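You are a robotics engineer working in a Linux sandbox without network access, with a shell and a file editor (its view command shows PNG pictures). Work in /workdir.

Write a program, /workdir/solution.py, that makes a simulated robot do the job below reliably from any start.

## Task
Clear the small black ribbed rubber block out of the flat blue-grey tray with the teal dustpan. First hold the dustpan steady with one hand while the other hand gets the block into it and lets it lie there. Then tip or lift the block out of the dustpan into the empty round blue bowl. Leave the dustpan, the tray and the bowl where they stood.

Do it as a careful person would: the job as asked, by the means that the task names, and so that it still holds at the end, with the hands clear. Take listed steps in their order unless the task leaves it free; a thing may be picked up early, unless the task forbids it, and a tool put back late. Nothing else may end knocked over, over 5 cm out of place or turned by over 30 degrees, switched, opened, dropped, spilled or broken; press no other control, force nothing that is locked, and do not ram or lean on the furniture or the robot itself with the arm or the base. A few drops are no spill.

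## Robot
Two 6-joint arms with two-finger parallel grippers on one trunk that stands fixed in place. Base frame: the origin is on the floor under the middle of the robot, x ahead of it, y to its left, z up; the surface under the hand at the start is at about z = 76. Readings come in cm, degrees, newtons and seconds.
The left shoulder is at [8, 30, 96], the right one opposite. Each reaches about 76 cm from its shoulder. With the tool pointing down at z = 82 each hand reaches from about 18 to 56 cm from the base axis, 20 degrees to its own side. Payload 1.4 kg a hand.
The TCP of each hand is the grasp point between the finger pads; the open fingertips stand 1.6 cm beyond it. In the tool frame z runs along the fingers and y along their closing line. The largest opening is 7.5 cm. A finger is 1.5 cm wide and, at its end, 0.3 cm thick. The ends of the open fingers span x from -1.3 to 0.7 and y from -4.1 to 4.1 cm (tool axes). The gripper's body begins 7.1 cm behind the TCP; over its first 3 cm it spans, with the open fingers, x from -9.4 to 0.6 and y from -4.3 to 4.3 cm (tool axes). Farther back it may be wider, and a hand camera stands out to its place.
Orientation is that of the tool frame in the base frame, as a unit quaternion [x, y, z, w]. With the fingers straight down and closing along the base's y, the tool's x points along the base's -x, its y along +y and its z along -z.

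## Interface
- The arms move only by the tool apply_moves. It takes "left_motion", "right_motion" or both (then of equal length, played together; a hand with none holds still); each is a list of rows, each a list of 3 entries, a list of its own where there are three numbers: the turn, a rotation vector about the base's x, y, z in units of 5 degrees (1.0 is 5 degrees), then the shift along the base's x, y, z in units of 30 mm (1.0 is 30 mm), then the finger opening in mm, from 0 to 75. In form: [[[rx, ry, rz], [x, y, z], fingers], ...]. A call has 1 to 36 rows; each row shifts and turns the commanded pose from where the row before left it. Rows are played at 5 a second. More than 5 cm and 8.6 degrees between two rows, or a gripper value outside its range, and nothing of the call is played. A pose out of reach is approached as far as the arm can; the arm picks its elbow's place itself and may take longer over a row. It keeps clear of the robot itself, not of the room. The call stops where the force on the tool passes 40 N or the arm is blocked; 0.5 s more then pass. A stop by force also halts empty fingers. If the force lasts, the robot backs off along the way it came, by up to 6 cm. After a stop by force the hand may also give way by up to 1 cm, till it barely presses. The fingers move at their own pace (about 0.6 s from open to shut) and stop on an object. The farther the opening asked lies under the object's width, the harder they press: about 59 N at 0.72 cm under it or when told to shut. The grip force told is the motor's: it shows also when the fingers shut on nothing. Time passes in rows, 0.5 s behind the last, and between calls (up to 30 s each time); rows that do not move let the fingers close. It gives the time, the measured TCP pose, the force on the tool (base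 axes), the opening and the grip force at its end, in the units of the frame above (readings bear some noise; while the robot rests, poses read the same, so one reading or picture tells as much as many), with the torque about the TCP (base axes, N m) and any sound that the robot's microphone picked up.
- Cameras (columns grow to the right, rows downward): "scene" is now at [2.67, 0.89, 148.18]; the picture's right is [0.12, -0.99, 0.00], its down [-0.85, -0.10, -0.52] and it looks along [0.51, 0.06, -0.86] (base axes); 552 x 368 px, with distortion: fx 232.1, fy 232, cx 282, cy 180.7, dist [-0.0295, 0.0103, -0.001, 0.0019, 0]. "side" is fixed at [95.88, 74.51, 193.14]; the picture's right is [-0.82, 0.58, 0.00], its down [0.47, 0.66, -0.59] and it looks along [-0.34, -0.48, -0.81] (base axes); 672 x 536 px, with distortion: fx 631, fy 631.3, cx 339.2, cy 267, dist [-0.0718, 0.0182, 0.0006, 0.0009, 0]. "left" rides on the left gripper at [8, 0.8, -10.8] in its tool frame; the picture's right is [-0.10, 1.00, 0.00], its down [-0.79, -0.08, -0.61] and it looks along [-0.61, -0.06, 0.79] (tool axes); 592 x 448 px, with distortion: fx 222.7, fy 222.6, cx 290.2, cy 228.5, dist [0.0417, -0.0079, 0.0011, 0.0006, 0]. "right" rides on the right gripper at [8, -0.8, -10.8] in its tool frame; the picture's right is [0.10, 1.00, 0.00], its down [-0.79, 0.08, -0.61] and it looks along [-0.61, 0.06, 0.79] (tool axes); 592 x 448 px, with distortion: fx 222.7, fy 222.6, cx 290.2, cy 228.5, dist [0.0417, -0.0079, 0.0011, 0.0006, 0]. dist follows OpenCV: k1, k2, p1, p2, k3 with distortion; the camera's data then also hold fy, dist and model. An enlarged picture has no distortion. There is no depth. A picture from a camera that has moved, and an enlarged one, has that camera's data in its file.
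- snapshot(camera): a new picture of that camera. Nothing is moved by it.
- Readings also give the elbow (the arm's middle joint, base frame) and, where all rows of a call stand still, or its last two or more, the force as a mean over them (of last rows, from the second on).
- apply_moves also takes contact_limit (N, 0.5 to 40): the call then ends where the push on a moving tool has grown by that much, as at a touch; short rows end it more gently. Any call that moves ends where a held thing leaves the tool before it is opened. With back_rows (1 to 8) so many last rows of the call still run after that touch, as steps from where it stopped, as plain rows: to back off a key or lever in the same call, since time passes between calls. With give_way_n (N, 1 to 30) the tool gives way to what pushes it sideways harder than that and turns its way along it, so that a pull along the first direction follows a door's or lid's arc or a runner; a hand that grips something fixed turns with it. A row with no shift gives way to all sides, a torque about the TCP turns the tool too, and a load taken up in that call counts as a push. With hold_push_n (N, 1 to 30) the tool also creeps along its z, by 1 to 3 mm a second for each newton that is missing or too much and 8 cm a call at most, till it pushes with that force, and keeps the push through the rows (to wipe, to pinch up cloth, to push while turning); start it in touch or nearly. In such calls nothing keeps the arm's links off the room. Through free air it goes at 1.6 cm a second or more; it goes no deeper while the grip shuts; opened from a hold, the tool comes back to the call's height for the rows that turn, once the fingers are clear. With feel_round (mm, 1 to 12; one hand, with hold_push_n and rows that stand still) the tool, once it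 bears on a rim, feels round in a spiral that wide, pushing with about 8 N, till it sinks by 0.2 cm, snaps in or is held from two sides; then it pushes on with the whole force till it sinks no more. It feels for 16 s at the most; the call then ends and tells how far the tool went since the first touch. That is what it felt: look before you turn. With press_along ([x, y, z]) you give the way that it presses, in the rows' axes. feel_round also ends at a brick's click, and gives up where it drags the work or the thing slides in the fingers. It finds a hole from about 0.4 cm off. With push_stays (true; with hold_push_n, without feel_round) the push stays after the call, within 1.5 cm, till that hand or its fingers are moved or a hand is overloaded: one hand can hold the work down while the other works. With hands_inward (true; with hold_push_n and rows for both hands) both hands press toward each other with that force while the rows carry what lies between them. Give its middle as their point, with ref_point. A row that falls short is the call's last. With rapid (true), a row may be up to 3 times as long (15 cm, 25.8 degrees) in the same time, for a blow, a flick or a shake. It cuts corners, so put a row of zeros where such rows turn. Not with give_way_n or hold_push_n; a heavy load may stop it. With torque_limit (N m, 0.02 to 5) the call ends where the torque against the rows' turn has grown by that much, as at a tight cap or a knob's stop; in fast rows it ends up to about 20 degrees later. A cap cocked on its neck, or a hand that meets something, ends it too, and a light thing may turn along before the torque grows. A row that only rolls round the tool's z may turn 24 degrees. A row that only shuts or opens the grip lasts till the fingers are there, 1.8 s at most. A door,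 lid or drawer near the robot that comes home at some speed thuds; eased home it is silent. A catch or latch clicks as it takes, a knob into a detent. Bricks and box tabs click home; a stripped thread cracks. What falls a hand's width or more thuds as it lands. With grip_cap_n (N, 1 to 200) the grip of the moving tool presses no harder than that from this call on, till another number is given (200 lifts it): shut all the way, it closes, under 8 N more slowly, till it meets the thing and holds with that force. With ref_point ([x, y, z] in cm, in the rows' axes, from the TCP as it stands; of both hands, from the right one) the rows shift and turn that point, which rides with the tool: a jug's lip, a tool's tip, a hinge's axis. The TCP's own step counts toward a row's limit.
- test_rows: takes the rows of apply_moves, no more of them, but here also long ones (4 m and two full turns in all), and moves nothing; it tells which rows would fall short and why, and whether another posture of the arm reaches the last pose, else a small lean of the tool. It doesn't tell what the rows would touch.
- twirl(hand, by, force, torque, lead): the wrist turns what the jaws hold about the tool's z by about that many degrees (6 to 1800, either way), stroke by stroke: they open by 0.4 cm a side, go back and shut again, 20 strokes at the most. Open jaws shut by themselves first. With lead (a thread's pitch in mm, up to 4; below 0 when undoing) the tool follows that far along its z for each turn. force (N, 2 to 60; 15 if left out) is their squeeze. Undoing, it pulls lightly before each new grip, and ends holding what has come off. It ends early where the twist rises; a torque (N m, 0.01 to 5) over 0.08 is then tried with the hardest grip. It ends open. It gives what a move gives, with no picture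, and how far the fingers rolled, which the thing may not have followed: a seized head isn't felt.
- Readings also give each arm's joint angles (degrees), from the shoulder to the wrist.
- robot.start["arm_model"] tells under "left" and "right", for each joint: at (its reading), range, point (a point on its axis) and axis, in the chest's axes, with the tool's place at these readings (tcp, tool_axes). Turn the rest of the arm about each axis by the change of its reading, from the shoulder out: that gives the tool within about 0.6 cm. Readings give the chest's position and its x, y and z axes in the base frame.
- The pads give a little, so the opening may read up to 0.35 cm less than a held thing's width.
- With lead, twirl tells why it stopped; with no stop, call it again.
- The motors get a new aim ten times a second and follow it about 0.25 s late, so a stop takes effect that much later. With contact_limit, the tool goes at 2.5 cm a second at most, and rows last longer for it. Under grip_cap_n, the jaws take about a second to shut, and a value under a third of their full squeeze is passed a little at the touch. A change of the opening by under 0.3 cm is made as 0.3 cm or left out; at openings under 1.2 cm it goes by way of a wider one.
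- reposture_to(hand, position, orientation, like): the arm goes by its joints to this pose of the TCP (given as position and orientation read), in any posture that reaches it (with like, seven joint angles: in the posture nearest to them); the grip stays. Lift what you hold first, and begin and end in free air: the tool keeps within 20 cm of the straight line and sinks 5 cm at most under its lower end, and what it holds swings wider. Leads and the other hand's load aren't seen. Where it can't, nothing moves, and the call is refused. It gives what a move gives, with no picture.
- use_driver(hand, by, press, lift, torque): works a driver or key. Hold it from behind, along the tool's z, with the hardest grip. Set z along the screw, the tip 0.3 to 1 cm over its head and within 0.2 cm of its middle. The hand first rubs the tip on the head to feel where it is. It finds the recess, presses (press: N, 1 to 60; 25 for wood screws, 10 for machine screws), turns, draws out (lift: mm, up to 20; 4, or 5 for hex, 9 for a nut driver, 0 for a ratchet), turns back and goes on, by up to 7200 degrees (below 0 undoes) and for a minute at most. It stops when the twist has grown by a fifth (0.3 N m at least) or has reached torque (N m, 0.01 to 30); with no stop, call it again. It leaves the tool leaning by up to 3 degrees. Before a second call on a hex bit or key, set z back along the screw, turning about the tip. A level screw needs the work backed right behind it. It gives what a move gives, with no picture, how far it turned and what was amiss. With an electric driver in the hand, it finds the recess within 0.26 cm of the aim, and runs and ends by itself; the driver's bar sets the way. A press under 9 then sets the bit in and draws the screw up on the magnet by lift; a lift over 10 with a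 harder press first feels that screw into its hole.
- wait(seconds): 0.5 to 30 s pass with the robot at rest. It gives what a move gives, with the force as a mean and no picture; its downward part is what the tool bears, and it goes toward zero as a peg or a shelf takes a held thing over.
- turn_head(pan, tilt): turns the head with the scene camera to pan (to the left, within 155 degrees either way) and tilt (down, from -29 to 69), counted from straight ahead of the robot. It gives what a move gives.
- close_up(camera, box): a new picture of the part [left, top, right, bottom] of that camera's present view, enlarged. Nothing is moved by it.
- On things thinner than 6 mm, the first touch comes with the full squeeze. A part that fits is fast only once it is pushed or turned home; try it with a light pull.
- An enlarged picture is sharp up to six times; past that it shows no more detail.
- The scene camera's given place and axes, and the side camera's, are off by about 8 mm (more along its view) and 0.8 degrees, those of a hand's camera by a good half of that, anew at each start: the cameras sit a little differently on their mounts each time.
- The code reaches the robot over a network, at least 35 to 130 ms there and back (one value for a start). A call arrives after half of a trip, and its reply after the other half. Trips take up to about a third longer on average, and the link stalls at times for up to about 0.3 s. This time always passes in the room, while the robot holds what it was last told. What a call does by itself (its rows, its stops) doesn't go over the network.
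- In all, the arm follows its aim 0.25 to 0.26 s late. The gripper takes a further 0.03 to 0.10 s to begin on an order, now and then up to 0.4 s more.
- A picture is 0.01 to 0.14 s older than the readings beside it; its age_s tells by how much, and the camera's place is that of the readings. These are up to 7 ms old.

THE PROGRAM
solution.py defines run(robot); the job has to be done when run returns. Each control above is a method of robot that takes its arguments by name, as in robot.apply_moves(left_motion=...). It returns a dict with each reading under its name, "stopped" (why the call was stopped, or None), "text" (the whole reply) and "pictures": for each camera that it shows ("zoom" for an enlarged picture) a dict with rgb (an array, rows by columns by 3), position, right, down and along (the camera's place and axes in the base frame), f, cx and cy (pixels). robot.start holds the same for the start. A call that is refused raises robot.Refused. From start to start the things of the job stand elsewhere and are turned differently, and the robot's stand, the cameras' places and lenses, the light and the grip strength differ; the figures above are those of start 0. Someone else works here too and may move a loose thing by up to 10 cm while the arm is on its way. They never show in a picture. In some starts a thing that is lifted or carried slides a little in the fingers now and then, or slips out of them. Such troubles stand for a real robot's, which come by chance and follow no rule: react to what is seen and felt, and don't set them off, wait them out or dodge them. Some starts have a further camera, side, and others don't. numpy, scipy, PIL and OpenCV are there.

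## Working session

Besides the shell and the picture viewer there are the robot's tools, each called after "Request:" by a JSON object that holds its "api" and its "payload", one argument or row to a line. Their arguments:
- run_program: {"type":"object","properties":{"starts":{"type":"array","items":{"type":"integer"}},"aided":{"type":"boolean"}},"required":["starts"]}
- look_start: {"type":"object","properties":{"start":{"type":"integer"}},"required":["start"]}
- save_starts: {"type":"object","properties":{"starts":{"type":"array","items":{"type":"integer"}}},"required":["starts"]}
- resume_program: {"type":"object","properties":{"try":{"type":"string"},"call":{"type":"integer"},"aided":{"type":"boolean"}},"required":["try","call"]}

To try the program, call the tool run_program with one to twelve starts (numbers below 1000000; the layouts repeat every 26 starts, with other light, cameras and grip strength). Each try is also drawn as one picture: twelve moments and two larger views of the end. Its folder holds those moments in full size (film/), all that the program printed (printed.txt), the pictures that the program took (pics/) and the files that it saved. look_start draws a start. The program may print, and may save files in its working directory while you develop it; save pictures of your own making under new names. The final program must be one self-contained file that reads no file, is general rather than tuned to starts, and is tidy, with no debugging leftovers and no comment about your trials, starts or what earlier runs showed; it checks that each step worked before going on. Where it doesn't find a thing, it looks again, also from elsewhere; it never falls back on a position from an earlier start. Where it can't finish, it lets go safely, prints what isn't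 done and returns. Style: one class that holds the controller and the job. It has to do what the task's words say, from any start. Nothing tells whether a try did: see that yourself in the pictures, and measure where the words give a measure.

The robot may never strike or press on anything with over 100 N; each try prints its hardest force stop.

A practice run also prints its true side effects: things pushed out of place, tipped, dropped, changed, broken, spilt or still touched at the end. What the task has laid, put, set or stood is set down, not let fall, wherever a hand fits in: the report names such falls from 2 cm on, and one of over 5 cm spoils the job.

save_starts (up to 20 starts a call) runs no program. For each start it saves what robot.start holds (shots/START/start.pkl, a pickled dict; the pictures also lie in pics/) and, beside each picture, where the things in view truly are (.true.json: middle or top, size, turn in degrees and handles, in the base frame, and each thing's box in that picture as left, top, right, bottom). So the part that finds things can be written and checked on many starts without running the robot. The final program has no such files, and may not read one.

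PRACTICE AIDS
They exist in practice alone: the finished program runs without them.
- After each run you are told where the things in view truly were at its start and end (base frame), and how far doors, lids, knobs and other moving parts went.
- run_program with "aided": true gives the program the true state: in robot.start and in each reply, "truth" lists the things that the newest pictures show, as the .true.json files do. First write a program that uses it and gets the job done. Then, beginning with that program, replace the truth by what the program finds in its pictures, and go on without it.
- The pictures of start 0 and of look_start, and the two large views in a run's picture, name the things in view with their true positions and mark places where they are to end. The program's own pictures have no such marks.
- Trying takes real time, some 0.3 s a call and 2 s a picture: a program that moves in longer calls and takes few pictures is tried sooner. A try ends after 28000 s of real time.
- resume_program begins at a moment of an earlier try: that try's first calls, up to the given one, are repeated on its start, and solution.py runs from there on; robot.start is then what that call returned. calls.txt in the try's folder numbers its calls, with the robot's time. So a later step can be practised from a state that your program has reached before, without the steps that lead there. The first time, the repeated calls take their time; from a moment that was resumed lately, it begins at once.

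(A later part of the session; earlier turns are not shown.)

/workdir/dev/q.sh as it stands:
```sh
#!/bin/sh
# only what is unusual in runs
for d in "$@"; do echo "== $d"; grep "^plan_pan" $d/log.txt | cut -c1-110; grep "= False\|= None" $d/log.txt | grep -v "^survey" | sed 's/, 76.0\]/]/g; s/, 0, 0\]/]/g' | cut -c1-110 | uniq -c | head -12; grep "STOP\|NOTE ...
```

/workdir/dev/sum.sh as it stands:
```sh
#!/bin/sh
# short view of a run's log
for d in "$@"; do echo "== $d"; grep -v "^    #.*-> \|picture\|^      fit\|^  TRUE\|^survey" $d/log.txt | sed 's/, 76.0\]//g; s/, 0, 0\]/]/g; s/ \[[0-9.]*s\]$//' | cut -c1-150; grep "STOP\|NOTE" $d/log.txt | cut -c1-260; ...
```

```bash
cd /workdir; for s in 17 15; do sh dev/sum.sh runs/017_start$s | cut -c1-150; done
```

```text
== runs/017_start17
  things {'pan': '[45.7, -1.6@[0]', 'bowl': '[49.0, 25.7@[106]', 'tray': '[48.3, -26.9@[0]', 'block': '[42.2, -23.0@[89]'}
plan_pan() = (G(c3.0 [33.6, -1.6, 80.8] y0 p-10 r8) [0.0, 0.0, 0.0] [6.0, -5.0, 1.3] 120)
refind(left pan [45.7, -1.6@[0]) = [47.1, -3.3, 76.1]@[2, 0, -1]
refind(left pan [47.1, -3.3, 76.1]@[2, 0, -1]) = [53.0, -1.3@[-1, 0, -1]
grip_pan(G(c3.0 [33.6, -1.6, 80.8] y0 p-10 r8)) = False
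  things {'pan': '[53.3, 0.2@[-5]', 'bowl': '[49.0, 25.7@[106]', 'tray': '[48.3, -27.0@[0]', 'block': '[42.3, -23.1@[89]'}
plan_pan() = (G(c1.6 [41.3, 1.2, 80.8] y-5 p-30 r0) [0.0, 0.0, 0.0] [4.5, -5.0, 1.3] 0)
refind(left pan [53.3, 0.2@[-5]) = [55.2, -1.8, 76.2]@[-3, 0, -2]
refind(left pan [55.2, -1.8, 76.2]@[-3, 0, -2]) = [55.1, -1.6, 76.2]@[-3, 0, -3]
refind(left pan [55.1, -1.6, 76.2]@[-3, 0, -3]) = [55.0, -2.1, 76.2]@[-2, 0, -3]
grip_pan(G(c1.6 [41.3, 1.2, 80.8] y-5 p-30 r0)) = True
unmoved((bowl tray)) = True
slide_pan([0.0, 0.0, 0.0]) = True
plan_take(right (pan . [0, -10, 10, 180, 170, 190] 8.00)) = (G(c4.4 [42.3, -23.1, 77.3] y89 p-20 r0) 4.60)
refind(right block [42.3, -23.1@[89]) = [43.5, -25.3, 75.7]@[89]
refind(right block [43.5, -25.3, 75.7]@[89]) = [43.6, -25.4, 75.7]@[88]
touch_down(right [43.6, -26.0, 77.7]@[-92, 20, -180]) = True
plan_lay G(c4.0 [57.3, -6.6, 77.3] y10 p-25 r12)
refind(right pan [53.3, 0.2@[-5]) = [55.6, -0.6, 76.2]@[-6, 0, 1]
refind(right pan [55.6, -0.6, 76.2]@[-6, 0, 1]) = [55.4, -0.9, 76.3]@[-6, 0, 1]
touch_down(right [58.6, -8.1, 78.0]@[-177, 24, 165]) = True
refind(right block [59.2, -7.9@[10]) = [60.0, -7.3, 76.1]@[8]
lay_block(right (pan . [0, -10, 10, 180, 170, 190] 8.00)) = True
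  things {'pan': '[53.4, -0.2@[-4]', 'bowl': '[49.0, 25.7@[106]', 'tray': '[49.3, -26.9@[0]', 'block': '[57.9, -6.2@[11]'}
plan_take(left (bowl . . 13.00)) = (G(c16.2 [57.9, -6.2, 77.3] y11 p-35 r-24) 4.60)
refind(left block [57.9, -6.2@[11]) = [60.3, -8.5, 76.5]@[10]
  things {'pan': '[53.4, -0.2@[-4]', 'bowl': '[49.0, 25.7@[122]', 'block': '[57.9, -6.2@[11]'}
plan_take(left (bowl . . 13.00)) = (G(c18.0 [57.9, -6.2, 77.3] y11 p-30 r-28) 4.60)
refind(left block [57.9, -6.2@[11]) = [60.4, -8.5, 76.8]@[18]
refind(left block [60.4, -8.5, 76.8]@[18]) = [60.4, -8.4, 76.4]@[11]
touch_down(left [59.7, -8.2, 78.2]@[-154, 26, -148]) = True
  things {'pan': '[53.6, -0.4@[-3]', 'bowl': '[49.0, 25.7@[110]', 'block': '[58.2, -6.4@[11]'}
plan_take(left (bowl . . 13.00)) = (G(c22.0 [58.2, -6.4, 77.3] y11 p-35 r-28) 4.60)
refind(left block [58.2, -6.4@[11]) = [62.9, -8.6, 76.6]@[5]
  things {'pan': '[53.6, -0.4@[-3]', 'bowl': '[49.0, 25.7@[106]', 'block': '[58.2, -6.4@[11]'}
plan_take(left (bowl . . 13.00)) = (G(c24.0 [58.2, -6.4, 77.3] y11 p-35 r-28) 4.60)
refind(left block [58.2, -6.4@[11]) = [63.2, -8.7, 76.7]@[3]
refind(left block [63.2, -8.7, 76.7]@[3]) = [61.0, -8.4, 76.3]@[15]
touch_down(left [60.3, -8.4, 78.0]@[-147, 30, -147]) = True
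  things {'pan': '[53.8, -0.6@[-4]', 'bowl': '[49.0, 25.7@[106]', 'block': '[58.7, -8.6@[6]'}
plan_take(left (bowl . . 13.00)) = (G(c28.0 [58.7, -8.6, 77.3] y6 p-45 r-28) 4.60)
refind(left block [58.7, -8.6@[6]) = None
  things {'pan': '[53.8, -0.7@[-4]', 'bowl': '[49.0, 25.7@[106]', 'block': '[58.7, -8.6@[6]'}
plan_take(left (bowl . . 13.00)) = (G(c29.9 [58.7, -8.6, 77.3] y6 p-45 r-28) 4.60)
refind(left block [58.7, -8.6@[6]) = None
  things {'pan': '[53.9, -0.5@[-4]', 'bowl': '[49.0, 25.7@[122]', 'block': '[58.7, -8.5@[6]'}
  things {'pan': '[53.8, -0.5@[-4]', 'bowl': '[49.0, 25.7@[106]', 'tray': '[49.4, -26.9@[0]', 'block': '[58.8, -8.5@[6]'}
plan_pan() = (G(c10.2 [45.0, 0.1, 80.5] y-4 p-10 r-24) [-11.6, 0.0, 0.0] [3.0, -5.0, 1.3] 0)
refind(left pan [53.8, -0.5@[-4]) = [55.7, -2.4, 76.5]@[-2, 0, -1]
refind(left pan [55.7, -2.4, 76.5]@[-2, 0, -1]) = [55.5, -2.3, 76.5]@[-2, 1, -2]
refind(left pan [55.5, -2.3, 76.5]@[-2, 1, -2]) = [55.4, -2.4, 76.6]@[-2, 1, -2]
grip_pan(G(c10.2 [45.0, 0.1, 80.5] y-4 p-10 r-24)) = True
unmoved((bowl tray)) = True
slide_pan([-11.6, 0.0, 0.0]) = True
plan_take(right (pan . [0, -10, 10, 180, 170, 190] 8.00)) = (G(c7.4 [58.8, -8.5, 77.3] y6 p-25 r8) 4.60)
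refind(right block [58.8, -8.5@[6]) = None
  things {'tray': '[49.4, -26.9@[0]', 'block': '[47.3, -9.5@[2]'}
plan_take(right (pan . [0, -10, 10, 180, 170, 190] 8.00)) = (G(c1.9 [47.3, -9.5, 77.3] y2 p-5 r-4) 4.60)
refind(right block [47.3, -9.5@[2]) = [48.8, -10.5@[3]
refind(right block [48.8, -10.5@[3]) = [48.8, -10.7@[0]
touch_down(right [48.4, -10.6, 78.1]@[-179, 5, -176]) = True
plan_lay G(c2.5 [45.1, -7.4, 77.3] y0 p0 r4)
refind(right pan [42.6, -0.7@[-4]) = [44.1, -1.9@[-9]
refind(right pan [44.1, -1.9@[-9]) = [44.4, -2.0, 76.1]@[-9]
touch_down(right [46.0, -9.0, 78.2]@[174, 0, 176]) = True
refind(right block [46.3, -8.9@[0]) = [46.4, -8.5, 76.1]@[-4]
lay_block(right (pan . [0, -10, 10, 180, 170, 190] 8.00)) = True
  things {'pan': '[42.5, -1.3@[-7]', 'bowl': '[49.0, 25.7@[106]', 'tray': '[49.4, -26.9@[0]', 'block': '[44.7, -7.4@[177]'}
plan_take(left (bowl . . 13.00)) = (G(c3.7 [44.7, -7.4, 77.3] y357 p-20 r-12) 4.60)
refind(left block [44.7, -7.4@[177]) = [45.8, -9.7, 76.7]@[-178]
refind(left block [45.8, -9.7, 76.7]@[-178]) = [46.3, -9.9, 76.3]@[-179]
touch_down(left [45.8, -9.7, 78.3]@[-175, 20, -167]) = True
plan_lay G(c2.0 [50.6, 25.3, 77.5] y15 p-10 r-4)
refind(left bowl [49.0, 25.7@[106]) = [50.5, 24.3, 76.3]@[106, 1, 0]
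refind(left bowl [50.5, 24.3, 76.3]@[106, 1, 0]) = [50.5, 24.1, 76.4]@[106, 1, 0]
unmoved((bowl)) = True
touch_down(left [51.7, 23.7, 78.6]@[-164, 10, -175]) = True
unmoved((bowl)) = True
refind(left block [52.1, 23.7@[15]) = [52.3, 23.3, 76.4]@[15]
lay_block(left (bowl . . 13.00)) = True
  things {'pan': '[42.6, -1.3@[-7]', 'bowl': '[49.0, 25.7@[110]', 'tray': '[49.4, -26.9@[0]'}
refind(left pan [42.6, -1.3@[-7]) = [44.0, -3.3, 76.4]@[-4, 0, -1]
refind(left pan [44.0, -3.3, 76.4]@[-4, 0, -1]) = [43.8, -3.2, 76.4]@[-5, 1, -2]
refind(left pan [43.8, -3.2, 76.4]@[-5, 1, -2]) = [43.8, -3.3, 76.5]@[-5, 2, -2]
grip_pan(G(c8.0 [33.8, -0.3, 80.5] y-7 p-15 r-24)) = True
unmoved((bowl tray)) = True
slide_pan([10.7, 1.5, 0.0] 1.89) = True
  things {'pan': '[52.7, -0.4@[-5]', 'bowl': '[49.0, 25.7@[116]', 'tray': '[49.4, -26.9@[0]'}
== runs/017_start15
  things {'pan': '[50.8, -3.2@[0]', 'bowl': '[53.5, 24.8@[104]', 'tray': '[53.3, -29.2@[180]', 'block': '[47.3, -25.2@[90]'}
plan_pan() = (G(c1.7 [38.8, -3.2, 80.8] y-0 p-30 r0) [0.0, 0.0, 0.0] [4.5, -2.5, 1.3] 20)
refind(left pan [50.8, -3.2@[0]) = [52.5, -1.7, 75.9]@[1, 0, 1]
refind(left pan [52.5, -1.7, 75.9]@[1, 0, 1]) = [52.5, -1.7, 75.8]@[1, 1, 1]
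refind(left pan [52.5, -1.7, 75.8]@[1, 1, 1]) = [52.4, -2.0, 75.9]@[2, 1, 1]
grip_pan(G(c1.7 [38.8, -3.2, 80.8] y-0 p-30 r0)) = True
unmoved((bowl tray)) = True
slide_pan([0.0, 0.0, 0.0]) = True
plan_take(right (pan . [20, 10, 30, 200, 190, 210] 8.00)) = (G(c3.4 [47.3, -25.2, 77.3] y90 p-15 r0) 4.60)
refind(right block [47.3, -25.2@[90]) = [49.5, -24.8, 75.8]@[96]
refind(right block [49.5, -24.8, 75.8]@[96]) = [49.6, -24.6, 75.7]@[95]
touch_down(right [49.6, -25.1, 77.7]@[-85, 15, 180]) = True
plan_lay G(c3.7 [55.3, -7.2, 77.3] y10 p-20 r20)
refind(right pan [50.8, -3.2@[0]) = [53.0, -2.8, 75.2]@[3, -2, -1]
refind(right pan [53.0, -2.8, 75.2]@[3, -2, -1]) = [53.4, -2.5, 75.1]@[4, -2, -1]
touch_down(right [57.6, -6.4, 77.2]@[-172, 20, 160]) = True
refind(right block [58.1, -6.1@[10]) = [59.3, -5.8, 75.6]@[17]
lay_block(right (pan . [20, 10, 30, 200, 190, 210] 8.00)) = True
  things {'pan': '[50.7, -3.2@[0]', 'bowl': '[53.5, 24.8@[104]', 'tray': '[53.1, -29.2@[-180]', 'block': '[56.6, -6.3@[12]'}
plan_take(left (bowl . . 13.00)) = (G(c12.6 [56.6, -6.3, 77.3] y12 p-40 r-12) 4.60)
refind(left block [56.6, -6.3@[12]) = [56.3, -5.6, 76.5]@[12]
refind(left block [56.3, -5.6, 76.5]@[12]) = None
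  things {'pan': '[50.7, -3.2@[0]', 'bowl': '[53.5, 24.8@[104]', 'block': '[56.6, -6.3@[12]'}
plan_take(left (bowl . . 13.00)) = (G(c14.0 [55.4, -6.6, 77.3] y12 p-20 r-28) 4.60)
refind(left block [56.6, -6.3@[12]) = [57.5, -5.4, 75.7]@[12]
refind(left block [57.5, -5.4, 75.7]@[12]) = [57.3, -5.2, 75.9]@[12]
touch_down(left [55.5, -5.3, 77.8]@[-158, 18, -150]) = True
  things {'pan': '[50.8, -3.3@[0]', 'bowl': '[53.5, 24.8@[15]', 'block': '[57.1, -7.2@[16]'}
plan_take(left (bowl . . 13.00)) = (G(c12.5 [56.0, -7.5, 77.3] y16 p-20 r-24) 4.60)
refind(left block [57.1, -7.2@[16]) = [58.0, -6.3, 75.8]@[16]
refind(left block [58.0, -6.3, 75.8]@[16]) = [57.9, -6.1@[18]
touch_down(left [56.1, -6.4, 77.9]@[-154, 18, -155]) = True
  things {'pan': '[50.9, -3.4@[0]', 'bowl': '[53.5, 24.8@[104]', 'block': '[57.7, -8.0@[23]'}
plan_take(left (bowl . . 13.00)) = (G(c12.9 [56.6, -8.5, 77.3] y23 p-20 r-28) 4.60)
refind(left block [57.7, -8.0@[23]) = [58.5, -7.1, 75.7]@[28]
refind(left block [58.5, -7.1, 75.7]@[28]) = [58.5, -7.1, 76.2]@[27]
touch_down(left [56.8, -7.7, 78.0]@[-143, 18, -150]) = True
  things {'pan': '[51.3, -3.9@[0]', 'bowl': '[53.5, 24.8@[104]', 'block': '[58.4, -8.9@[32]'}
plan_take(left (bowl . . 13.00)) = (G(c14.8 [58.4, -8.9, 77.3] y32 p-20 r-32) 4.60)
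refind(left block [58.4, -8.9@[32]) = [58.9, -8.2@[34]
refind(left block [58.9, -8.2@[34]) = None
  things {'pan': '[51.3, -3.9@[0]', 'bowl': '[53.5, 24.8@[104]', 'block': '[58.4, -8.9@[32]'}
plan_take(left (bowl . . 13.00)) = (G(c16.8 [58.4, -8.9, 77.3] y32 p-20 r-32) 4.60)
refind(left block [58.4, -8.9@[32]) = [59.7, -8.2, 75.3]@[36]
refind(left block [59.7, -8.2, 75.3]@[36]) = None
  things {'pan': '[51.3, -3.9@[0]', 'bowl': '[53.5, 24.8@[104]', 'block': '[58.4, -9.0@[31]'}
  things {'pan': '[51.3, -3.9@[0]', 'bowl': '[53.5, 24.8@[104]', 'tray': '[53.1, -29.1@[0]', 'block': '[58.4, -8.9@[32]'}
plan_pan() = (G(c5.6 [39.2, -3.9, 80.8] y0 p-5 r0) [-7.5, 4.0, 0.0] [3.0, -5.0, 1.3] 20)
refind(left pan [51.3, -3.9@[0]) = [53.0, -2.3, 76.1]@[2, 1, 1]
refind(left pan [53.0, -2.3, 76.1]@[2, 1, 1]) = [53.0, -2.4, 76.1]@[2, 1, 2]
refind(left pan [53.0, -2.4, 76.1]@[2, 1, 2]) = [53.0, -2.2, 76.4]@[2, 1, 2]
grip_pan(G(c5.6 [39.2, -3.9, 80.8] y0 p-5 r0)) = True
unmoved((bowl tray)) = True
slide_pan([-7.5, 4.0, 0.0]) = True
plan_take(right (pan . [20, 10, 30, 200, 190, 210] 8.00)) = (G(c6.7 [58.4, -8.9, 77.3] y32 p-30 r-4) 4.60)
refind(right block [58.4, -8.9@[32]) = [53.3, -4.4@[35]
  things {'tray': '[53.1, -29.2@[-180]', 'block': '[51.5, -5.4@[36]'}
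plan_take(right (pan . [20, 10, 30, 200, 190, 210] 8.00)) = (G(c8.6 [50.5, -6.1, 77.3] y36 p-25 r12) 4.60)
refind(right block [51.5, -5.4@[36]) = [53.5, -3.5, 75.8]@[36]
refind(right block [53.5, -3.5, 75.8]@[36]) = [53.3, -3.5, 75.9]@[36]
touch_down(right [51.9, -4.7, 77.8]@[-149, 24, 167]) = True
plan_lay G(c4.3 [46.8, -4.9, 77.3] y20 p-15 r24)
refind(right pan [43.8, 0.1@[0]) = [46.1, 1.1, 75.3]@[3, -3, -1]
refind(right pan [46.1, 1.1, 75.3]@[3, -3, -1]) = [46.2, 1.4, 75.0]@[3, -4, -1]
touch_down(right [49.0, -3.8, 77.2]@[-163, 17, 158]) = True
refind(right block [49.4, -3.4@[20]) = [50.3, -3.3, 75.6]@[28]
lay_block(right (pan . [20, 10, 30, 200, 190, 210] 8.00)) = True
  things {'pan': '[43.8, 0.8@[1]', 'bowl': '[53.5, 24.8@[104]', 'tray': '[53.0, -29.2@[-180]', 'block': '[47.7, -3.7@[24]'}
plan_take(left (bowl . . 13.00)) = (G(c3.3 [47.7, -3.7, 77.3] y24 p-10 r-12) 4.60)
refind(left block [47.7, -3.7@[24]) = [48.8, -2.9, 76.3]@[24]
refind(left block [48.8, -2.9, 76.3]@[24]) = [48.9, -2.8, 76.4]@[24]
touch_down(left [48.5, -2.8, 78.4]@[-154, 10, -168]) = True
plan_lay G(c1.2 [55.1, 24.3, 77.5] y75 p-5 r-8)
refind(left bowl [53.5, 24.8@[104]) = [54.4, 25.2, 75.9]@[104, 0, 1]
refind(left bowl [54.4, 25.2, 75.9]@[104, 0, 1]) = [54.5, 25.1, 75.9]@[104, -1, 1]
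unmoved((bowl)) = True
touch_down(left [56.0, 24.3, 78.2]@[-104, 5, -173]) = True
unmoved((bowl)) = True
refind(left block [56.1, 24.6@[75]) = [55.7, 24.5@[75]
lay_block(left (bowl . . 13.00)) = True
  things {'pan': '[43.8, 1.0@[1]', 'bowl': '[53.5, 24.8@[15]', 'tray': '[53.1, -29.2@[-180]'}
refind(left pan [43.8, 1.0@[1]) = [45.4, 2.5, 76.3]@[2, 0, 2]
refind(left pan [45.4, 2.5, 76.3]@[2, 0, 2]) = [45.3, 2.5, 76.3]@[2, 0, 2]
refind(left pan [45.3, 2.5, 76.3]@[2, 0, 2]) = [45.3, 2.3, 76.4]@[2, 1, 2]
grip_pan(G(c5.6 [34.9, 0.8, 80.5] y1 p-15 r4)) = True
unmoved((bowl tray)) = True
slide_pan([7.1, -4.2, 0.0] -0.99) = True
  things {'pan': '[50.8, -3.3@[0]', 'bowl': '[53.5, 24.8@[15]', 'tray': '[53.1, -29.2@[180]'}
```

```bash
cd /workdir; for s in 16; do sh dev/sum.sh runs/017_start$s | cut -c1-150; done; for s in 17 20; do echo $s; grep -n "TRUE pan" runs/017_start$s/log.txt | head -5; done; sh dev/q.sh runs/017_start{1,18,23,2,22,19,20}; grep -h -B1 "^unmoved((bowl))" runs/017_*/log.txt | grep "fit" | awk '{print $NF}' | tr '\n' ' '
```

```text
== runs/017_start16
  things {'pan': '[54.3, -8.0@[0]', 'bowl': '[53.6, 24.3@[0]', 'tray': '[56.8, -34.1@[0]', 'block': '[50.7, -30.0@[89]'}
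plan_pan() = (G(c3.3 [42.2, -8.0, 80.8] y0 p-15 r-8) [-7.0, 6.0, 0.0] [3.0, -2.5, 1.3] 20)
refind(left pan [54.3, -8.0@[0]) = [53.4, -11.6, 77.1]@[-2, -2, -3]
grip_pan(G(c3.3 [42.2, -8.0, 80.8] y0 p-15 r-8)) = False
  things {'pan': '[54.3, -8.0@[0]', 'bowl': '[53.6, 24.3@[0]', 'tray': '[56.8, -34.1@[0]', 'block': '[50.7, -30.0@[89]'}
plan_pan() = (G(c7.6 [45.4, -8.0, 80.5] y0 p-15 r-24) [-10.5, 6.0, 0.0] [3.0, -5.0, 1.3] 0)
refind(left pan [54.3, -8.0@[0]) = [53.6, -11.3, 77.6]@[-2, -3, -3]
refind(left pan [53.6, -11.3, 77.6]@[-2, -3, -3]) = [53.4, -11.2, 77.8]@[-3, -4, -4]
refind(left pan [53.4, -11.2, 77.8]@[-3, -4, -4]) = [53.1, -11.7, 77.8]@[-3, -3, -4]
grip_pan(G(c7.6 [45.4, -8.0, 80.5] y0 p-15 r-24)) = True
unmoved((bowl tray)) = True
slide_pan([-10.5, 6.0, 0.0]) = True
plan_take(right (pan . [0, -10, 10, 180, 170, 190] 8.00)) = (G(c0.9 [50.7, -30.0, 77.3] y269 p0 r0) 4.60)
refind(right block [50.7, -30.0@[89]) = [49.3, -30.3, 75.9]@[84]
refind(right block [49.3, -30.3, 75.9]@[84]) = [49.4, -30.5@[85]
touch_down(right [49.4, -30.2, 78.1]@[85, 0, -180]) = True
plan_lay G(c0.4 [46.8, -8.5, 77.3] y10 p0 r4)
refind(right pan [43.9, -2.0@[0]) = [42.1, -2.4@[-10, 0, -1]
refind(right pan [42.1, -2.4@[-10, 0, -1]) = [42.5, -2.7, 76.1]@[-9, 0, -1]
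touch_down(right [44.1, -9.7, 78.3]@[-179, 0, 177]) = True
refind(right block [44.4, -9.6@[10]) = [44.7, -9.9, 76.2]@[1]
lay_block(right (pan . [0, -10, 10, 180, 170, 190] 8.00)) = True
  things {'pan': '[43.6, -2.8@[-3]', 'bowl': '[53.6, 24.3@[0]', 'tray': '[57.3, -34.0@[180]', 'block': '[46.5, -9.6@[6]'}
plan_take(left (bowl . . 13.00)) = (G(c4.7 [46.5, -9.6, 77.3] y6 p-20 r-16) 4.60)
refind(left block [46.5, -9.6@[6]) = [45.8, -12.3, 77.0]@[3]
refind(left block [45.8, -12.3, 77.0]@[3]) = [46.5, -12.4, 76.3]@[3]
touch_down(left [46.0, -12.3, 78.2]@[-171, 19, -163]) = True
  things {'pan': '[43.7, -2.8@[-3]', 'bowl': '[53.6, 24.3@[0]', 'block': '[46.6, -9.7@[6]'}
plan_take(left (bowl . . 13.00)) = (G(c7.4 [46.6, -9.7, 77.3] y6 p-20 r-16) 4.60)
refind(left block [46.6, -9.7@[6]) = [45.9, -12.4, 77.1]@[2]
refind(left block [45.9, -12.4, 77.1]@[2]) = [46.6, -12.6, 76.3]@[2]
touch_down(left [46.0, -12.4, 78.2]@[-172, 19, -163]) = True
  things {'pan': '[43.6, -2.9@[-3]', 'bowl': '[53.6, 24.3@[0]', 'block': '[46.5, -9.8@[7]'}
plan_take(left (bowl . . 13.00)) = (G(c9.5 [46.5, -9.8, 77.3] y7 p-20 r-16) 4.60)
refind(left block [46.5, -9.8@[7]) = [45.9, -12.4, 77.1]@[1]
refind(left block [45.9, -12.4, 77.1]@[1]) = [46.6, -12.7, 76.2]@[3]
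touch_down(left [46.0, -12.6, 78.1]@[-172, 19, -163]) = True
  things {'pan': '[43.7, -2.9@[-3]', 'bowl': '[53.6, 24.3@[0]', 'block': '[46.6, -9.8@[5]'}
plan_take(left (bowl . . 13.00)) = (G(c10.3 [47.8, -9.7, 77.3] y5 p-10 r-32) 4.60)
refind(left block [46.6, -9.8@[5]) = [46.0, -12.3, 77.0]@[2]
refind(left block [46.0, -12.3, 77.0]@[2]) = [46.2, -12.5, 76.6]@[2]
touch_down(left [46.9, -12.0, 78.5]@[-173, 8, -148]) = True
  things {'pan': '[43.7, -3.0@[-3]', 'bowl': '[53.6, 24.3@[0]', 'block': '[46.7, -10.1@[5]'}
plan_take(left (bowl . . 13.00)) = (G(c11.4 [46.7, -10.1, 77.3] y5 p-20 r-16) 4.60)
refind(left block [46.7, -10.1@[5]) = [46.1, -12.8, 77.1]@[3]
refind(left block [46.1, -12.8, 77.1]@[3]) = [46.8, -13.0, 76.3]@[3]
touch_down(left [46.2, -12.8, 78.2]@[-171, 19, -163]) = True
  things {'pan': '[43.8, -3.3@[-3]', 'bowl': '[53.6, 24.2@[90]', 'block': '[46.8, -10.8@[6]'}
plan_take(left (bowl . . 13.00)) = (G(c10.7 [46.8, -10.8, 77.3] y6 p-35 r-8) 4.60)
refind(left block [46.8, -10.8@[6]) = [47.3, -13.6, 76.8]@[2]
refind(left block [47.3, -13.6, 76.8]@[2]) = [47.7, -13.4, 76.5]@[1]
touch_down(left [47.0, -13.3, 78.3]@[-174, 35, -170]) = True
  things {'pan': '[43.8, -3.4@[-3]', 'bowl': '[53.6, 24.3@[0]', 'block': '[46.9, -10.9@[9]'}
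  things {'pan': '[43.8, -3.4@[-3]', 'bowl': '[53.6, 24.3@[0]', 'tray': '[57.3, -34.0@[0]', 'block': '[46.9, -10.9@[9]'}
plan_pan() = (G(c4.0 [31.8, -2.7, 80.8] y-3 p-5 r8) [0.0, 2.0, 0.0] [6.0, -5.0, 1.3] 100)
refind(left pan [43.8, -3.4@[-3]) = [42.1, -6.9@[-6, 0, -3]
grip_pan(G(c4.0 [31.8, -2.7, 80.8] y-3 p-5 r8)) = False
  things {'pan': '[43.8, -3.4@[-3]', 'bowl': '[53.6, 24.3@[0]', 'tray': '[57.3, -34.0@[180]', 'block': '[46.9, -10.9@[8]'}
plan_pan() = (G(c6.0 [31.8, -2.7, 80.8] y-3 p-5 r8) [0.0, 2.0, 0.0] [6.0, -5.0, 1.3] 100)
refind(left pan [43.8, -3.4@[-3]) = [42.0, -6.9@[-6, 0, -2]
refind(left pan [42.0, -6.9@[-6, 0, -2]) = [42.0, -7.1, 75.9]@[-6, -1, -4]
refind(left pan [42.0, -7.1, 75.9]@[-6, -1, -4]) = [42.0, -7.7, 76.1]@[-6, -1, -4]
grip_pan(G(c6.0 [31.8, -2.7, 80.8] y-3 p-5 r8)) = True
unmoved((bowl tray)) = True
slide_pan([0.0, 2.0, 0.0]) = True
plan_take(right (pan . [100, 90, 110, 280, 270, 290] 8.00)) = (G(c7.3 [46.9, -10.9, 77.3] y8 p0 r16) 4.60)
refind(right block [46.9, -10.9@[8]) = [44.9, -10.1@[3]
refind(right block [44.9, -10.1@[3]) = [45.0, -10.2, 75.9]@[3]
touch_down(right [44.7, -10.4, 78.0]@[-177, 0, 164]) = True
plan_lay G(c2.4 [49.6, -8.7, 77.3] y290 p5 r4)
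refind(right pan [44.0, -1.9@[-3]) = [42.6, -2.3@[-10]
refind(right pan [42.6, -2.3@[-10]) = [42.7, -2.5@[-9]
touch_down(right [47.5, -9.6, 78.1]@[104, -5, 176]) = True
refind(right block [47.7, -9.8@[-70]) = [47.8, -9.9, 76.1]@[-74]
lay_block(right (pan . [100, 90, 110, 280, 270, 290] 8.00)) = True
  things {'pan': '[43.8, -2.5@[-4]', 'bowl': '[53.6, 24.3@[90]', 'tray': '[57.2, -34.0@[0]', 'block': '[49.0, -9.2@[111]'}
plan_take(left (bowl . . 13.00)) = (G(c6.7 [49.0, -9.2, 77.3] y291 p-25 r8) 4.60)
refind(left block [49.0, -9.2@[111]) = [47.5, -13.1, 76.8]@[110]
  things {'pan': '[43.8, -2.5@[-4]', 'bowl': '[53.6, 24.3@[0]', 'block': '[49.1, -9.2@[110]'}
plan_take(left (bowl . . 13.00)) = (G(c8.6 [49.1, -9.2, 77.3] y290 p-25 r12) 4.60)
refind(left block [49.1, -9.2@[110]) = [47.5, -12.9, 76.9]@[107]
refind(left block [47.5, -12.9, 76.9]@[107]) = [47.3, -13.0, 76.8]@[108]
touch_down(left [47.0, -12.5, 78.7]@[102, 24, 167]) = True
plan_lay G(c4.7 [56.8, 24.3, 77.5] y0 p-20 r4)
refind(left bowl [53.6, 24.3@[0]) = [54.0, 23.0, 76.2]@[0, -1, 0]
refind(left bowl [54.0, 23.0, 76.2]@[0, -1, 0]) = [54.1, 22.9, 76.1]@[0, -1, 0]
unmoved((bowl)) = True
touch_down(left [56.7, 22.9, 78.3]@[179, 21, 176]) = True
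unmoved((bowl)) = True
refind(left block [57.3, 22.9@[0]) = [57.7, 21.6, 76.3]@[-1]
lay_block(left (bowl . . 13.00)) = True
  things {'pan': '[43.7, -2.5@[-4]', 'bowl': '[53.6, 24.2@[0]', 'tray': '[57.3, -34.0@[0]'}
refind(left pan [43.7, -2.5@[-4]) = [42.8, -6.0, 77.6]@[-7, -4, -3]
refind(left pan [42.8, -6.0, 77.6]@[-7, -4, -3]) = [42.6, -6.0, 77.8]@[-7, -4, -4]
refind(left pan [42.6, -6.0, 77.8]@[-7, -4, -4]) = [42.3, -6.5, 77.8]@[-8, -4, -4]
grip_pan(G(c8.0 [34.9, -1.8, 80.5] y-4 p-15 r-24)) = True
unmoved((bowl tray)) = True
slide_pan([10.6, -5.5, 0.0] 4.58) = True
  things {'pan': '[54.1, -9.5@[-1]', 'bowl': '[53.6, 24.3@[0]', 'tray': '[57.3, -34.1@[0]'}
17
1:  TRUE pan [47.2, -3.0, 79.2] 0.0 0 [76.0, 82.4]
19:  TRUE pan [53.0, -1.6, 79.2] -5.0 0 [76.0, 82.4]
20:  TRUE pan [53.6, -1.5, 79.2] -5.0 0 [76.0, 82.4]
26:  TRUE pan [55.1, -1.2, 79.2] -5.0 0 [76.0, 82.4]
41:  TRUE pan [55.1, -1.6, 79.2] -4.0 0 [76.0, 82.4]
20
1:  TRUE pan [52.2, -3.0, 79.2] 0.0 0 [76.0, 82.4]
19:  TRUE pan [48.6, 1.6, 79.2] 0.0 0 [76.0, 82.4]
== runs/017_start1
plan_pan() = (G(c4.1 [34.9, -3.7, 80.8] y-0 p-5 r4) [-3.6, 0.0, 0.0] [6.0, -5.0, 1.3] 120) [10.4s]
== runs/017_start18
plan_pan() = (G(c5.2 [40.9, -8.2, 80.8] y-1 p-10 r-8) [-7.4, 6.0, 0.0] [3.0, -2.5, 1.3] 20) [11.1s]
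== runs/017_start23
plan_pan() = (G(c1.6 [41.5, -2.3, 80.8] y0 p-30 r0) [-3.5, 6.0, 0.0] [3.0, -2.5, 1.3] 20) [9.0s]
== runs/017_start2
plan_pan() = (G(c4.8 [39.8, -9.0, 80.8] y0 p-10 r-8) [-6.9, 6.0, 0.0] [6.0, -5.0, 1.3] 100) [12.1s]
== runs/017_start22
plan_pan() = (G(c2.3 [46.8, -8.2, 80.8] y-1 p-20 r-12) [-11.1, 0.0, 0.0] [4.5, 2.5, 1.3] 100) [3.2s]
== runs/017_start19
plan_pan() = (G(c1.6 [42.1, -2.2, 80.8] y1 p-30 r0) [-3.4, 6.0, 0.0] [3.0, -2.5, 1.3] 20) [12.0s]
== runs/017_start20
plan_pan() = (G(c1.7 [41.4, -2.1, 80.8] y1 p-25 r0) [-3.4, 6.0, 0.0] [3.0, -2.5, 1.3] 20) [9.3s]
plan_pan() = (G(c1.7 [37.6, 2.5, 80.8] y1 p-25 r0) [0.0, 0.0, 0.0] [3.0, -2.5, 1.3] 20) [1.3s]
      1 grip_pan(G(c1.7 [41.4, -2.1, 80.8] y1 p-25 r0)) = False [0.4s]
0.99) 0.99) 1.00) 0.99) 0.99) 1.00) 0.98) 0.98) 0.99) 1.00) 0.97) 0.97) 0.99) 0.99) 0.99) 0.99) 1.00) 1.00) 0.98) 0.99) 
```

```bash
cd /workdir; f=runs/017_start16/log.txt; n=$(grep -n "^plan_take(left" $f | head -1 | cut -d: -f1); sed -n "$((n-12)),$((n+62))p" $f | cut -c1-190
```

```text
    #56 t86.2 r n6 d[0.1, -0.3, 9.4]  -> [44.13, -10.18, 85.89] off[-0.1, 0.1, -0.8] F[1.8, 1.6, -3.1] w3.2/0.1 
    #57 picture right
      fit pan ([42.3, -2.9, 76.1]@[-9, 0, -1] 0.92)
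refind(right block [44.4, -9.6, 76.0]@[10, 0, 0]) = [44.7, -9.9, 76.2]@[1, 0, 0] [0.3s]
lay_block(right (pan . [0, -10, 10, 180, 170, 190] 8.00)) = True [0.8s]
    #58 t90.2 r n15 d[-16.3, -29.8, 9.3]  -> [28.35, -39.86, 96.06] off[0.4, 0.1, 0.1] F[4.7, -0.9, 1.6] w3.2/0.2 
    #59 t91.5 l n3 d[0.0, 0.0, 0.0]  -> [32.75, -3.87, 81.78] off[0.3, 0.1, -0.1] F[-0.1, -0.6, 0.6] w5.54/0.1 
    #60 t93.3 l n6 d[-2.0, 3.6, 7.2]  -> [30.67, -0.59, 88.99] off[0.2, -0.1, -0.1] F[3.0, -3.6, -0.7] w5.54/0.1 
    #61 t97.5 l n18 d[-2.5, 40.4, 7.0]  -> [28.01, 40.05, 95.7] off[0.0, 0.0, -0.3] F[0.0, -0.8, -2.4] w5.54/0.1 
    #62 picture scene
  things {'pan': '[43.6, -2.8, 76.0]@[-3, 0, 0]', 'bowl': '[53.6, 24.3, 76.0]@[0, 0, 0]', 'tray': '[57.3, -34.0, 76.0]@[180, 0, 0]', 'block': '[46.5, -9.6, 76.0]@[6, 0, 0]'}
survey(left (pan bowl tray block)) = None [0.2s]
plan_take(left (bowl . . 13.00)) = (G(c4.7 [46.5, -9.6, 77.3] y6 p-20 r-16) 4.60) [1.5s]
    #63 t104.1 l n22 d[15.0, -47.8, -10.8]  -> [43.02, -7.58, 85.39] off[0.0, 0.2, 0.2] F[-6.2, 7.6, 0.1] w4.76/0.1 
    #64 picture left
      fit pan ([43.0, -5.3, 76.6]@[-6, -1, -3] 0.96)
refind(left block [46.5, -9.6, 76.0]@[6, 0, 0]) = [45.8, -12.3, 77.0]@[3, 0, 0] [0.3s]
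    #65 t105.3 l n2 d[0.5, -3.4, -1.9]  -> [43.78, -10.84, 83.74] off[0.3, 0.3, 0.5] F[-7.0, 8.4, -0.4] w4.76/0.0 
    #66 picture left
      fit pan ([41.6, -6.5, 76.6]@[16, -4, 3] 0.86)
refind(left block [45.8, -12.3, 77.0]@[3, 0, 0]) = [46.5, -12.4, 76.3]@[3, 0, 0] [0.3s]
    #67 t106.7 l n2 d[2.2, -1.5, -2.1]  -> [45.77, -12.4, 81.66] off[0.1, 0.2, 0.6] F[-8.9, 8.0, 0.1] w4.76/0.2 
    #68 t107.4 l n1 d[0.0, 0.0, -0.6]  -> [45.77, -12.47, 81.52] off[0.1, 0.1, 1.0] F[-4.7, 5.1, 2.2] w4.76/0.1 
    #69 t108.2 l n1 d[0.0, 0.0, -0.6]  -> [45.75, -12.5, 81.44] off[0.1, 0.1, 1.5] F[-5.3, 4.0, 4.0] w4.76/0.2 
    #70 t108.9 l n1 d[0.0, 0.0, -0.6]  -> [45.76, -12.53, 81.39] off[0.1, 0.0, 2.1] F[-2.5, 1.4, 6.0] w4.76/0.1 
    #71 t109.7 l n1 d[0.0, 0.0, 1.2]  -> [45.76, -12.51, 81.49] off[0.1, 0.1, 1.0] F[-7.7, 8.6, 1.2] w4.76/0.1 
touch_down(left [46.0, -12.3, 78.2]@[-171, 19, -163]) = True [0.0s]
    #72 t111.2 l n3 d[0.0, 0.0, 0.0] {'grip_cap_n': 200} -> [45.79, -12.59, 81.23] off[0.2, -0.0, 0.7] F[-2.4, 3.1, 1.4] w0.0/45.8 
    #73 t112.9 l n6 d[-2.6, 1.8, 8.5]  -> [43.35, -10.62, 88.19] off[0.3, 0.1, -0.8] F[11.0, -9.1, 0.1] w0.0/46.1 
    #74 t118.1 l n23 d[-15.1, 50.7, 7.0]  -> [28.32, 39.93, 95.74] off[0.3, -0.1, -0.3] F[4.5, 1.1, 1.9] w0.0/46.0 
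    #75 picture scene
  things {'pan': '[43.7, -2.8, 76.0]@[-3, 0, 0]', 'bowl': '[53.6, 24.3, 76.0]@[0, 0, 0]', 'block': '[46.6, -9.7, 76.0]@[6, 0, 0]'}
survey(left (pan bowl block)) = None [0.1s]
plan_take(left (bowl . . 13.00)) = (G(c7.4 [46.6, -9.7, 77.3] y6 p-20 r-16) 4.60) [0.9s]
    #76 t124.1 l n22 d[15.1, -47.8, -10.8]  -> [43.0, -7.21, 85.26] off[-0.1, 0.5, 0.1] F[-1.8, 1.8, 0.9] w4.56/0.1 
    #77 picture left
      fit pan ([43.0, -5.3, 76.7]@[-6, -1, -3] 0.96)
refind(left block [46.6, -9.7, 76.0]@[6, 0, 0]) = [45.9, -12.4, 77.1]@[2, 0, 0] [0.2s]
    #78 t125.5 l n3 d[0.6, -3.8, -1.7]  -> [43.84, -11.29, 83.88] off[0.2, 0.2, 0.4] F[-7.0, 6.3, 1.1] w4.56/0.0 
    #79 picture left
      fit pan ([41.7, -6.4, 76.6]@[15, -4, 3] 0.87)
refind(left block [45.9, -12.4, 77.1]@[2, 0, 0]) = [46.6, -12.6, 76.3]@[2, 0, 0] [0.2s]
    #80 t126.7 l n2 d[2.2, -1.2, -2.3]  -> [45.79, -12.72, 81.84] off[-0.0, -0.0, 0.7] F[-10.8, 10.7, 0.2] w4.56/0.1 
    #81 t127.4 l n1 d[0.2, 0.2, -0.6]  -> [46.03, -12.66, 81.54] off[0.0, -0.2, 1.0] F[-4.5, 4.1, 2.6] w4.56/0.1 
    #82 t128.2 l n1 d[0.0, 0.0, -0.6]  -> [46.02, -12.66, 81.45] off[0.0, -0.2, 1.5] F[0.2, -0.7, 3.8] w4.56/0.1 
    #83 t128.9 l n1 d[0.0, 0.0, -0.6]  -> [46.06, -12.69, 81.36] off[0.1, -0.2, 2.0] F[0.2, -1.5, 5.9] w4.56/0.1 
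    #84 t129.7 l n1 d[0.0, 0.0, 1.1]  -> [46.04, -12.65, 81.46] off[0.1, -0.2, 1.0] F[-4.0, 3.3, 1.6] w4.56/0.1 
touch_down(left [46.0, -12.4, 78.2]@[-172, 19, -163]) = True [0.0s]
    #85 t131.0 l n3 d[0.0, 0.0, 0.0] {'grip_cap_n': 200} -> [46.08, -12.7, 81.38] off[0.1, -0.2, 0.9] F[-0.3, -0.3, 1.8] w0.0/46.1 
    #86 t132.8 l n6 d[-2.6, 1.7, 8.6]  -> [43.6, -10.55, 88.42] off[0.2, 0.3, -0.7] F[2.5, -3.8, -0.5] w0.0/46.3 
    #87 t137.9 l n23 d[-15.4, 50.8, 6.9]  -> [28.54, 40.09, 95.82] off[0.5, 0.1, -0.2] F[3.3, 1.6, 0.3] w0.0/45.8 
    #88 picture scene
  things {'pan': '[43.6, -2.9, 76.0]@[-3, 0, 0]', 'bowl': '[53.6, 24.3, 76.0]@[0, 0, 0]', 'block': '[46.5, -9.8, 76.0]@[7, 0, 0]'}
survey(left (pan bowl block)) = None [0.1s]
plan_take(left (bowl . . 13.00)) = (G(c9.5 [46.5, -9.8, 77.3] y7 p-20 r-16) 4.60) [0.9s]
    #89 t143.9 l n22 d[15.0, -47.9, -10.8]  -> [43.02, -7.48, 85.32] off[0.0, 0.4, 0.2] F[-2.9, 3.9, 0.8] w4.6/0.0 
    #90 picture left
      fit pan ([42.9, -5.3, 76.6]@[-6, -1, -3] 0.96)
refind(left block [46.5, -9.8, 76.0]@[7, 0, 0]) = [45.9, -12.4, 77.1]@[1, 0, 0] [0.2s]
    #91 t145.1 l n2 d[0.6, -3.5, -1.8]  -> [43.99, -11.27, 83.76] off[0.4, 0.2, 0.4] F[-9.5, 10.6, -0.3] w4.6/0.0 
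    #92 picture left
      fit pan ([41.9, -6.5, 76.5]@[13, -3, 2] 0.88)
refind(left block [45.9, -12.4, 77.1]@[1, 0, 0]) = [46.6, -12.7, 76.2]@[3, 0, 0] [0.2s]
    #93 t146.3 l n2 d[2.0, -1.3, -2.2]  -> [45.84, -12.76, 81.75] off[0.2, -0.0, 0.6] F[-9.2, 9.7, 0.5] w4.6/0.0 
    #94 t147.1 l n1 d[0.0, 0.0, -0.6]  -> [45.82, -12.83, 81.51] off[0.2, -0.1, 1.0] F[2.9, -4.1, 1.5] w4.6/0.1 
    #95 t147.8 l n1 d[0.1, 0.2, -0.6]  -> [45.94, -12.72, 81.4] off[0.2, -0.1, 1.5] F[1.6, -3.2, 4.7] w4.6/0.1 
    #96 t148.6 l n1 d[0.0, 0.0, -0.6]  -> [45.93, -12.75, 81.35] off[0.2, -0.2, 2.0] F[4.9, -5.0, 7.7] w4.6/0.0 
    #97 t149.3 l n1 d[0.0, 0.0, 1.1]  -> [45.9, -12.73, 81.47] off[0.2, -0.2, 1.0] F[-4.9, 5.1, 2.1] w4.6/0.1 
touch_down(left [46.0, -12.6, 78.1]@[-172, 19, -163]) = True [0.0s]
    #98 t150.7 l n3 d[0.0, 0.0, 0.0] {'grip_cap_n': 200} -> [45.94, -12.77, 81.23] off[0.2, -0.2, 0.8] F[-0.3, 0.0, 1.6] w0.0/46.3 
    #99 t152.4 l n6 d[-2.5, 1.7, 8.5]  -> [43.63, -10.76, 88.3] off[0.4, 0.1, -0.7] F[7.1, -5.6, 0.8] w0.0/46.4 
    #100 t157.7 l n23 d[-15.2, 50.9, 7.0]  -> [28.39, 40.07, 95.8] off[0.4, 0.1, -0.2] F[2.6, -1.0, -0.5] w0.0/46.7 
    #101 picture scene
  things {'pan': '[43.7, -2.9, 76.0]@[-3, 0, 0]', 'bowl': '[53.6, 24.3, 76.0]@[0, 0, 0]', 'block': '[46.6, -9.8, 76.0]@[5, 0, 0]'}
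survey(left (pan bowl block)) = None [0.1s]
```

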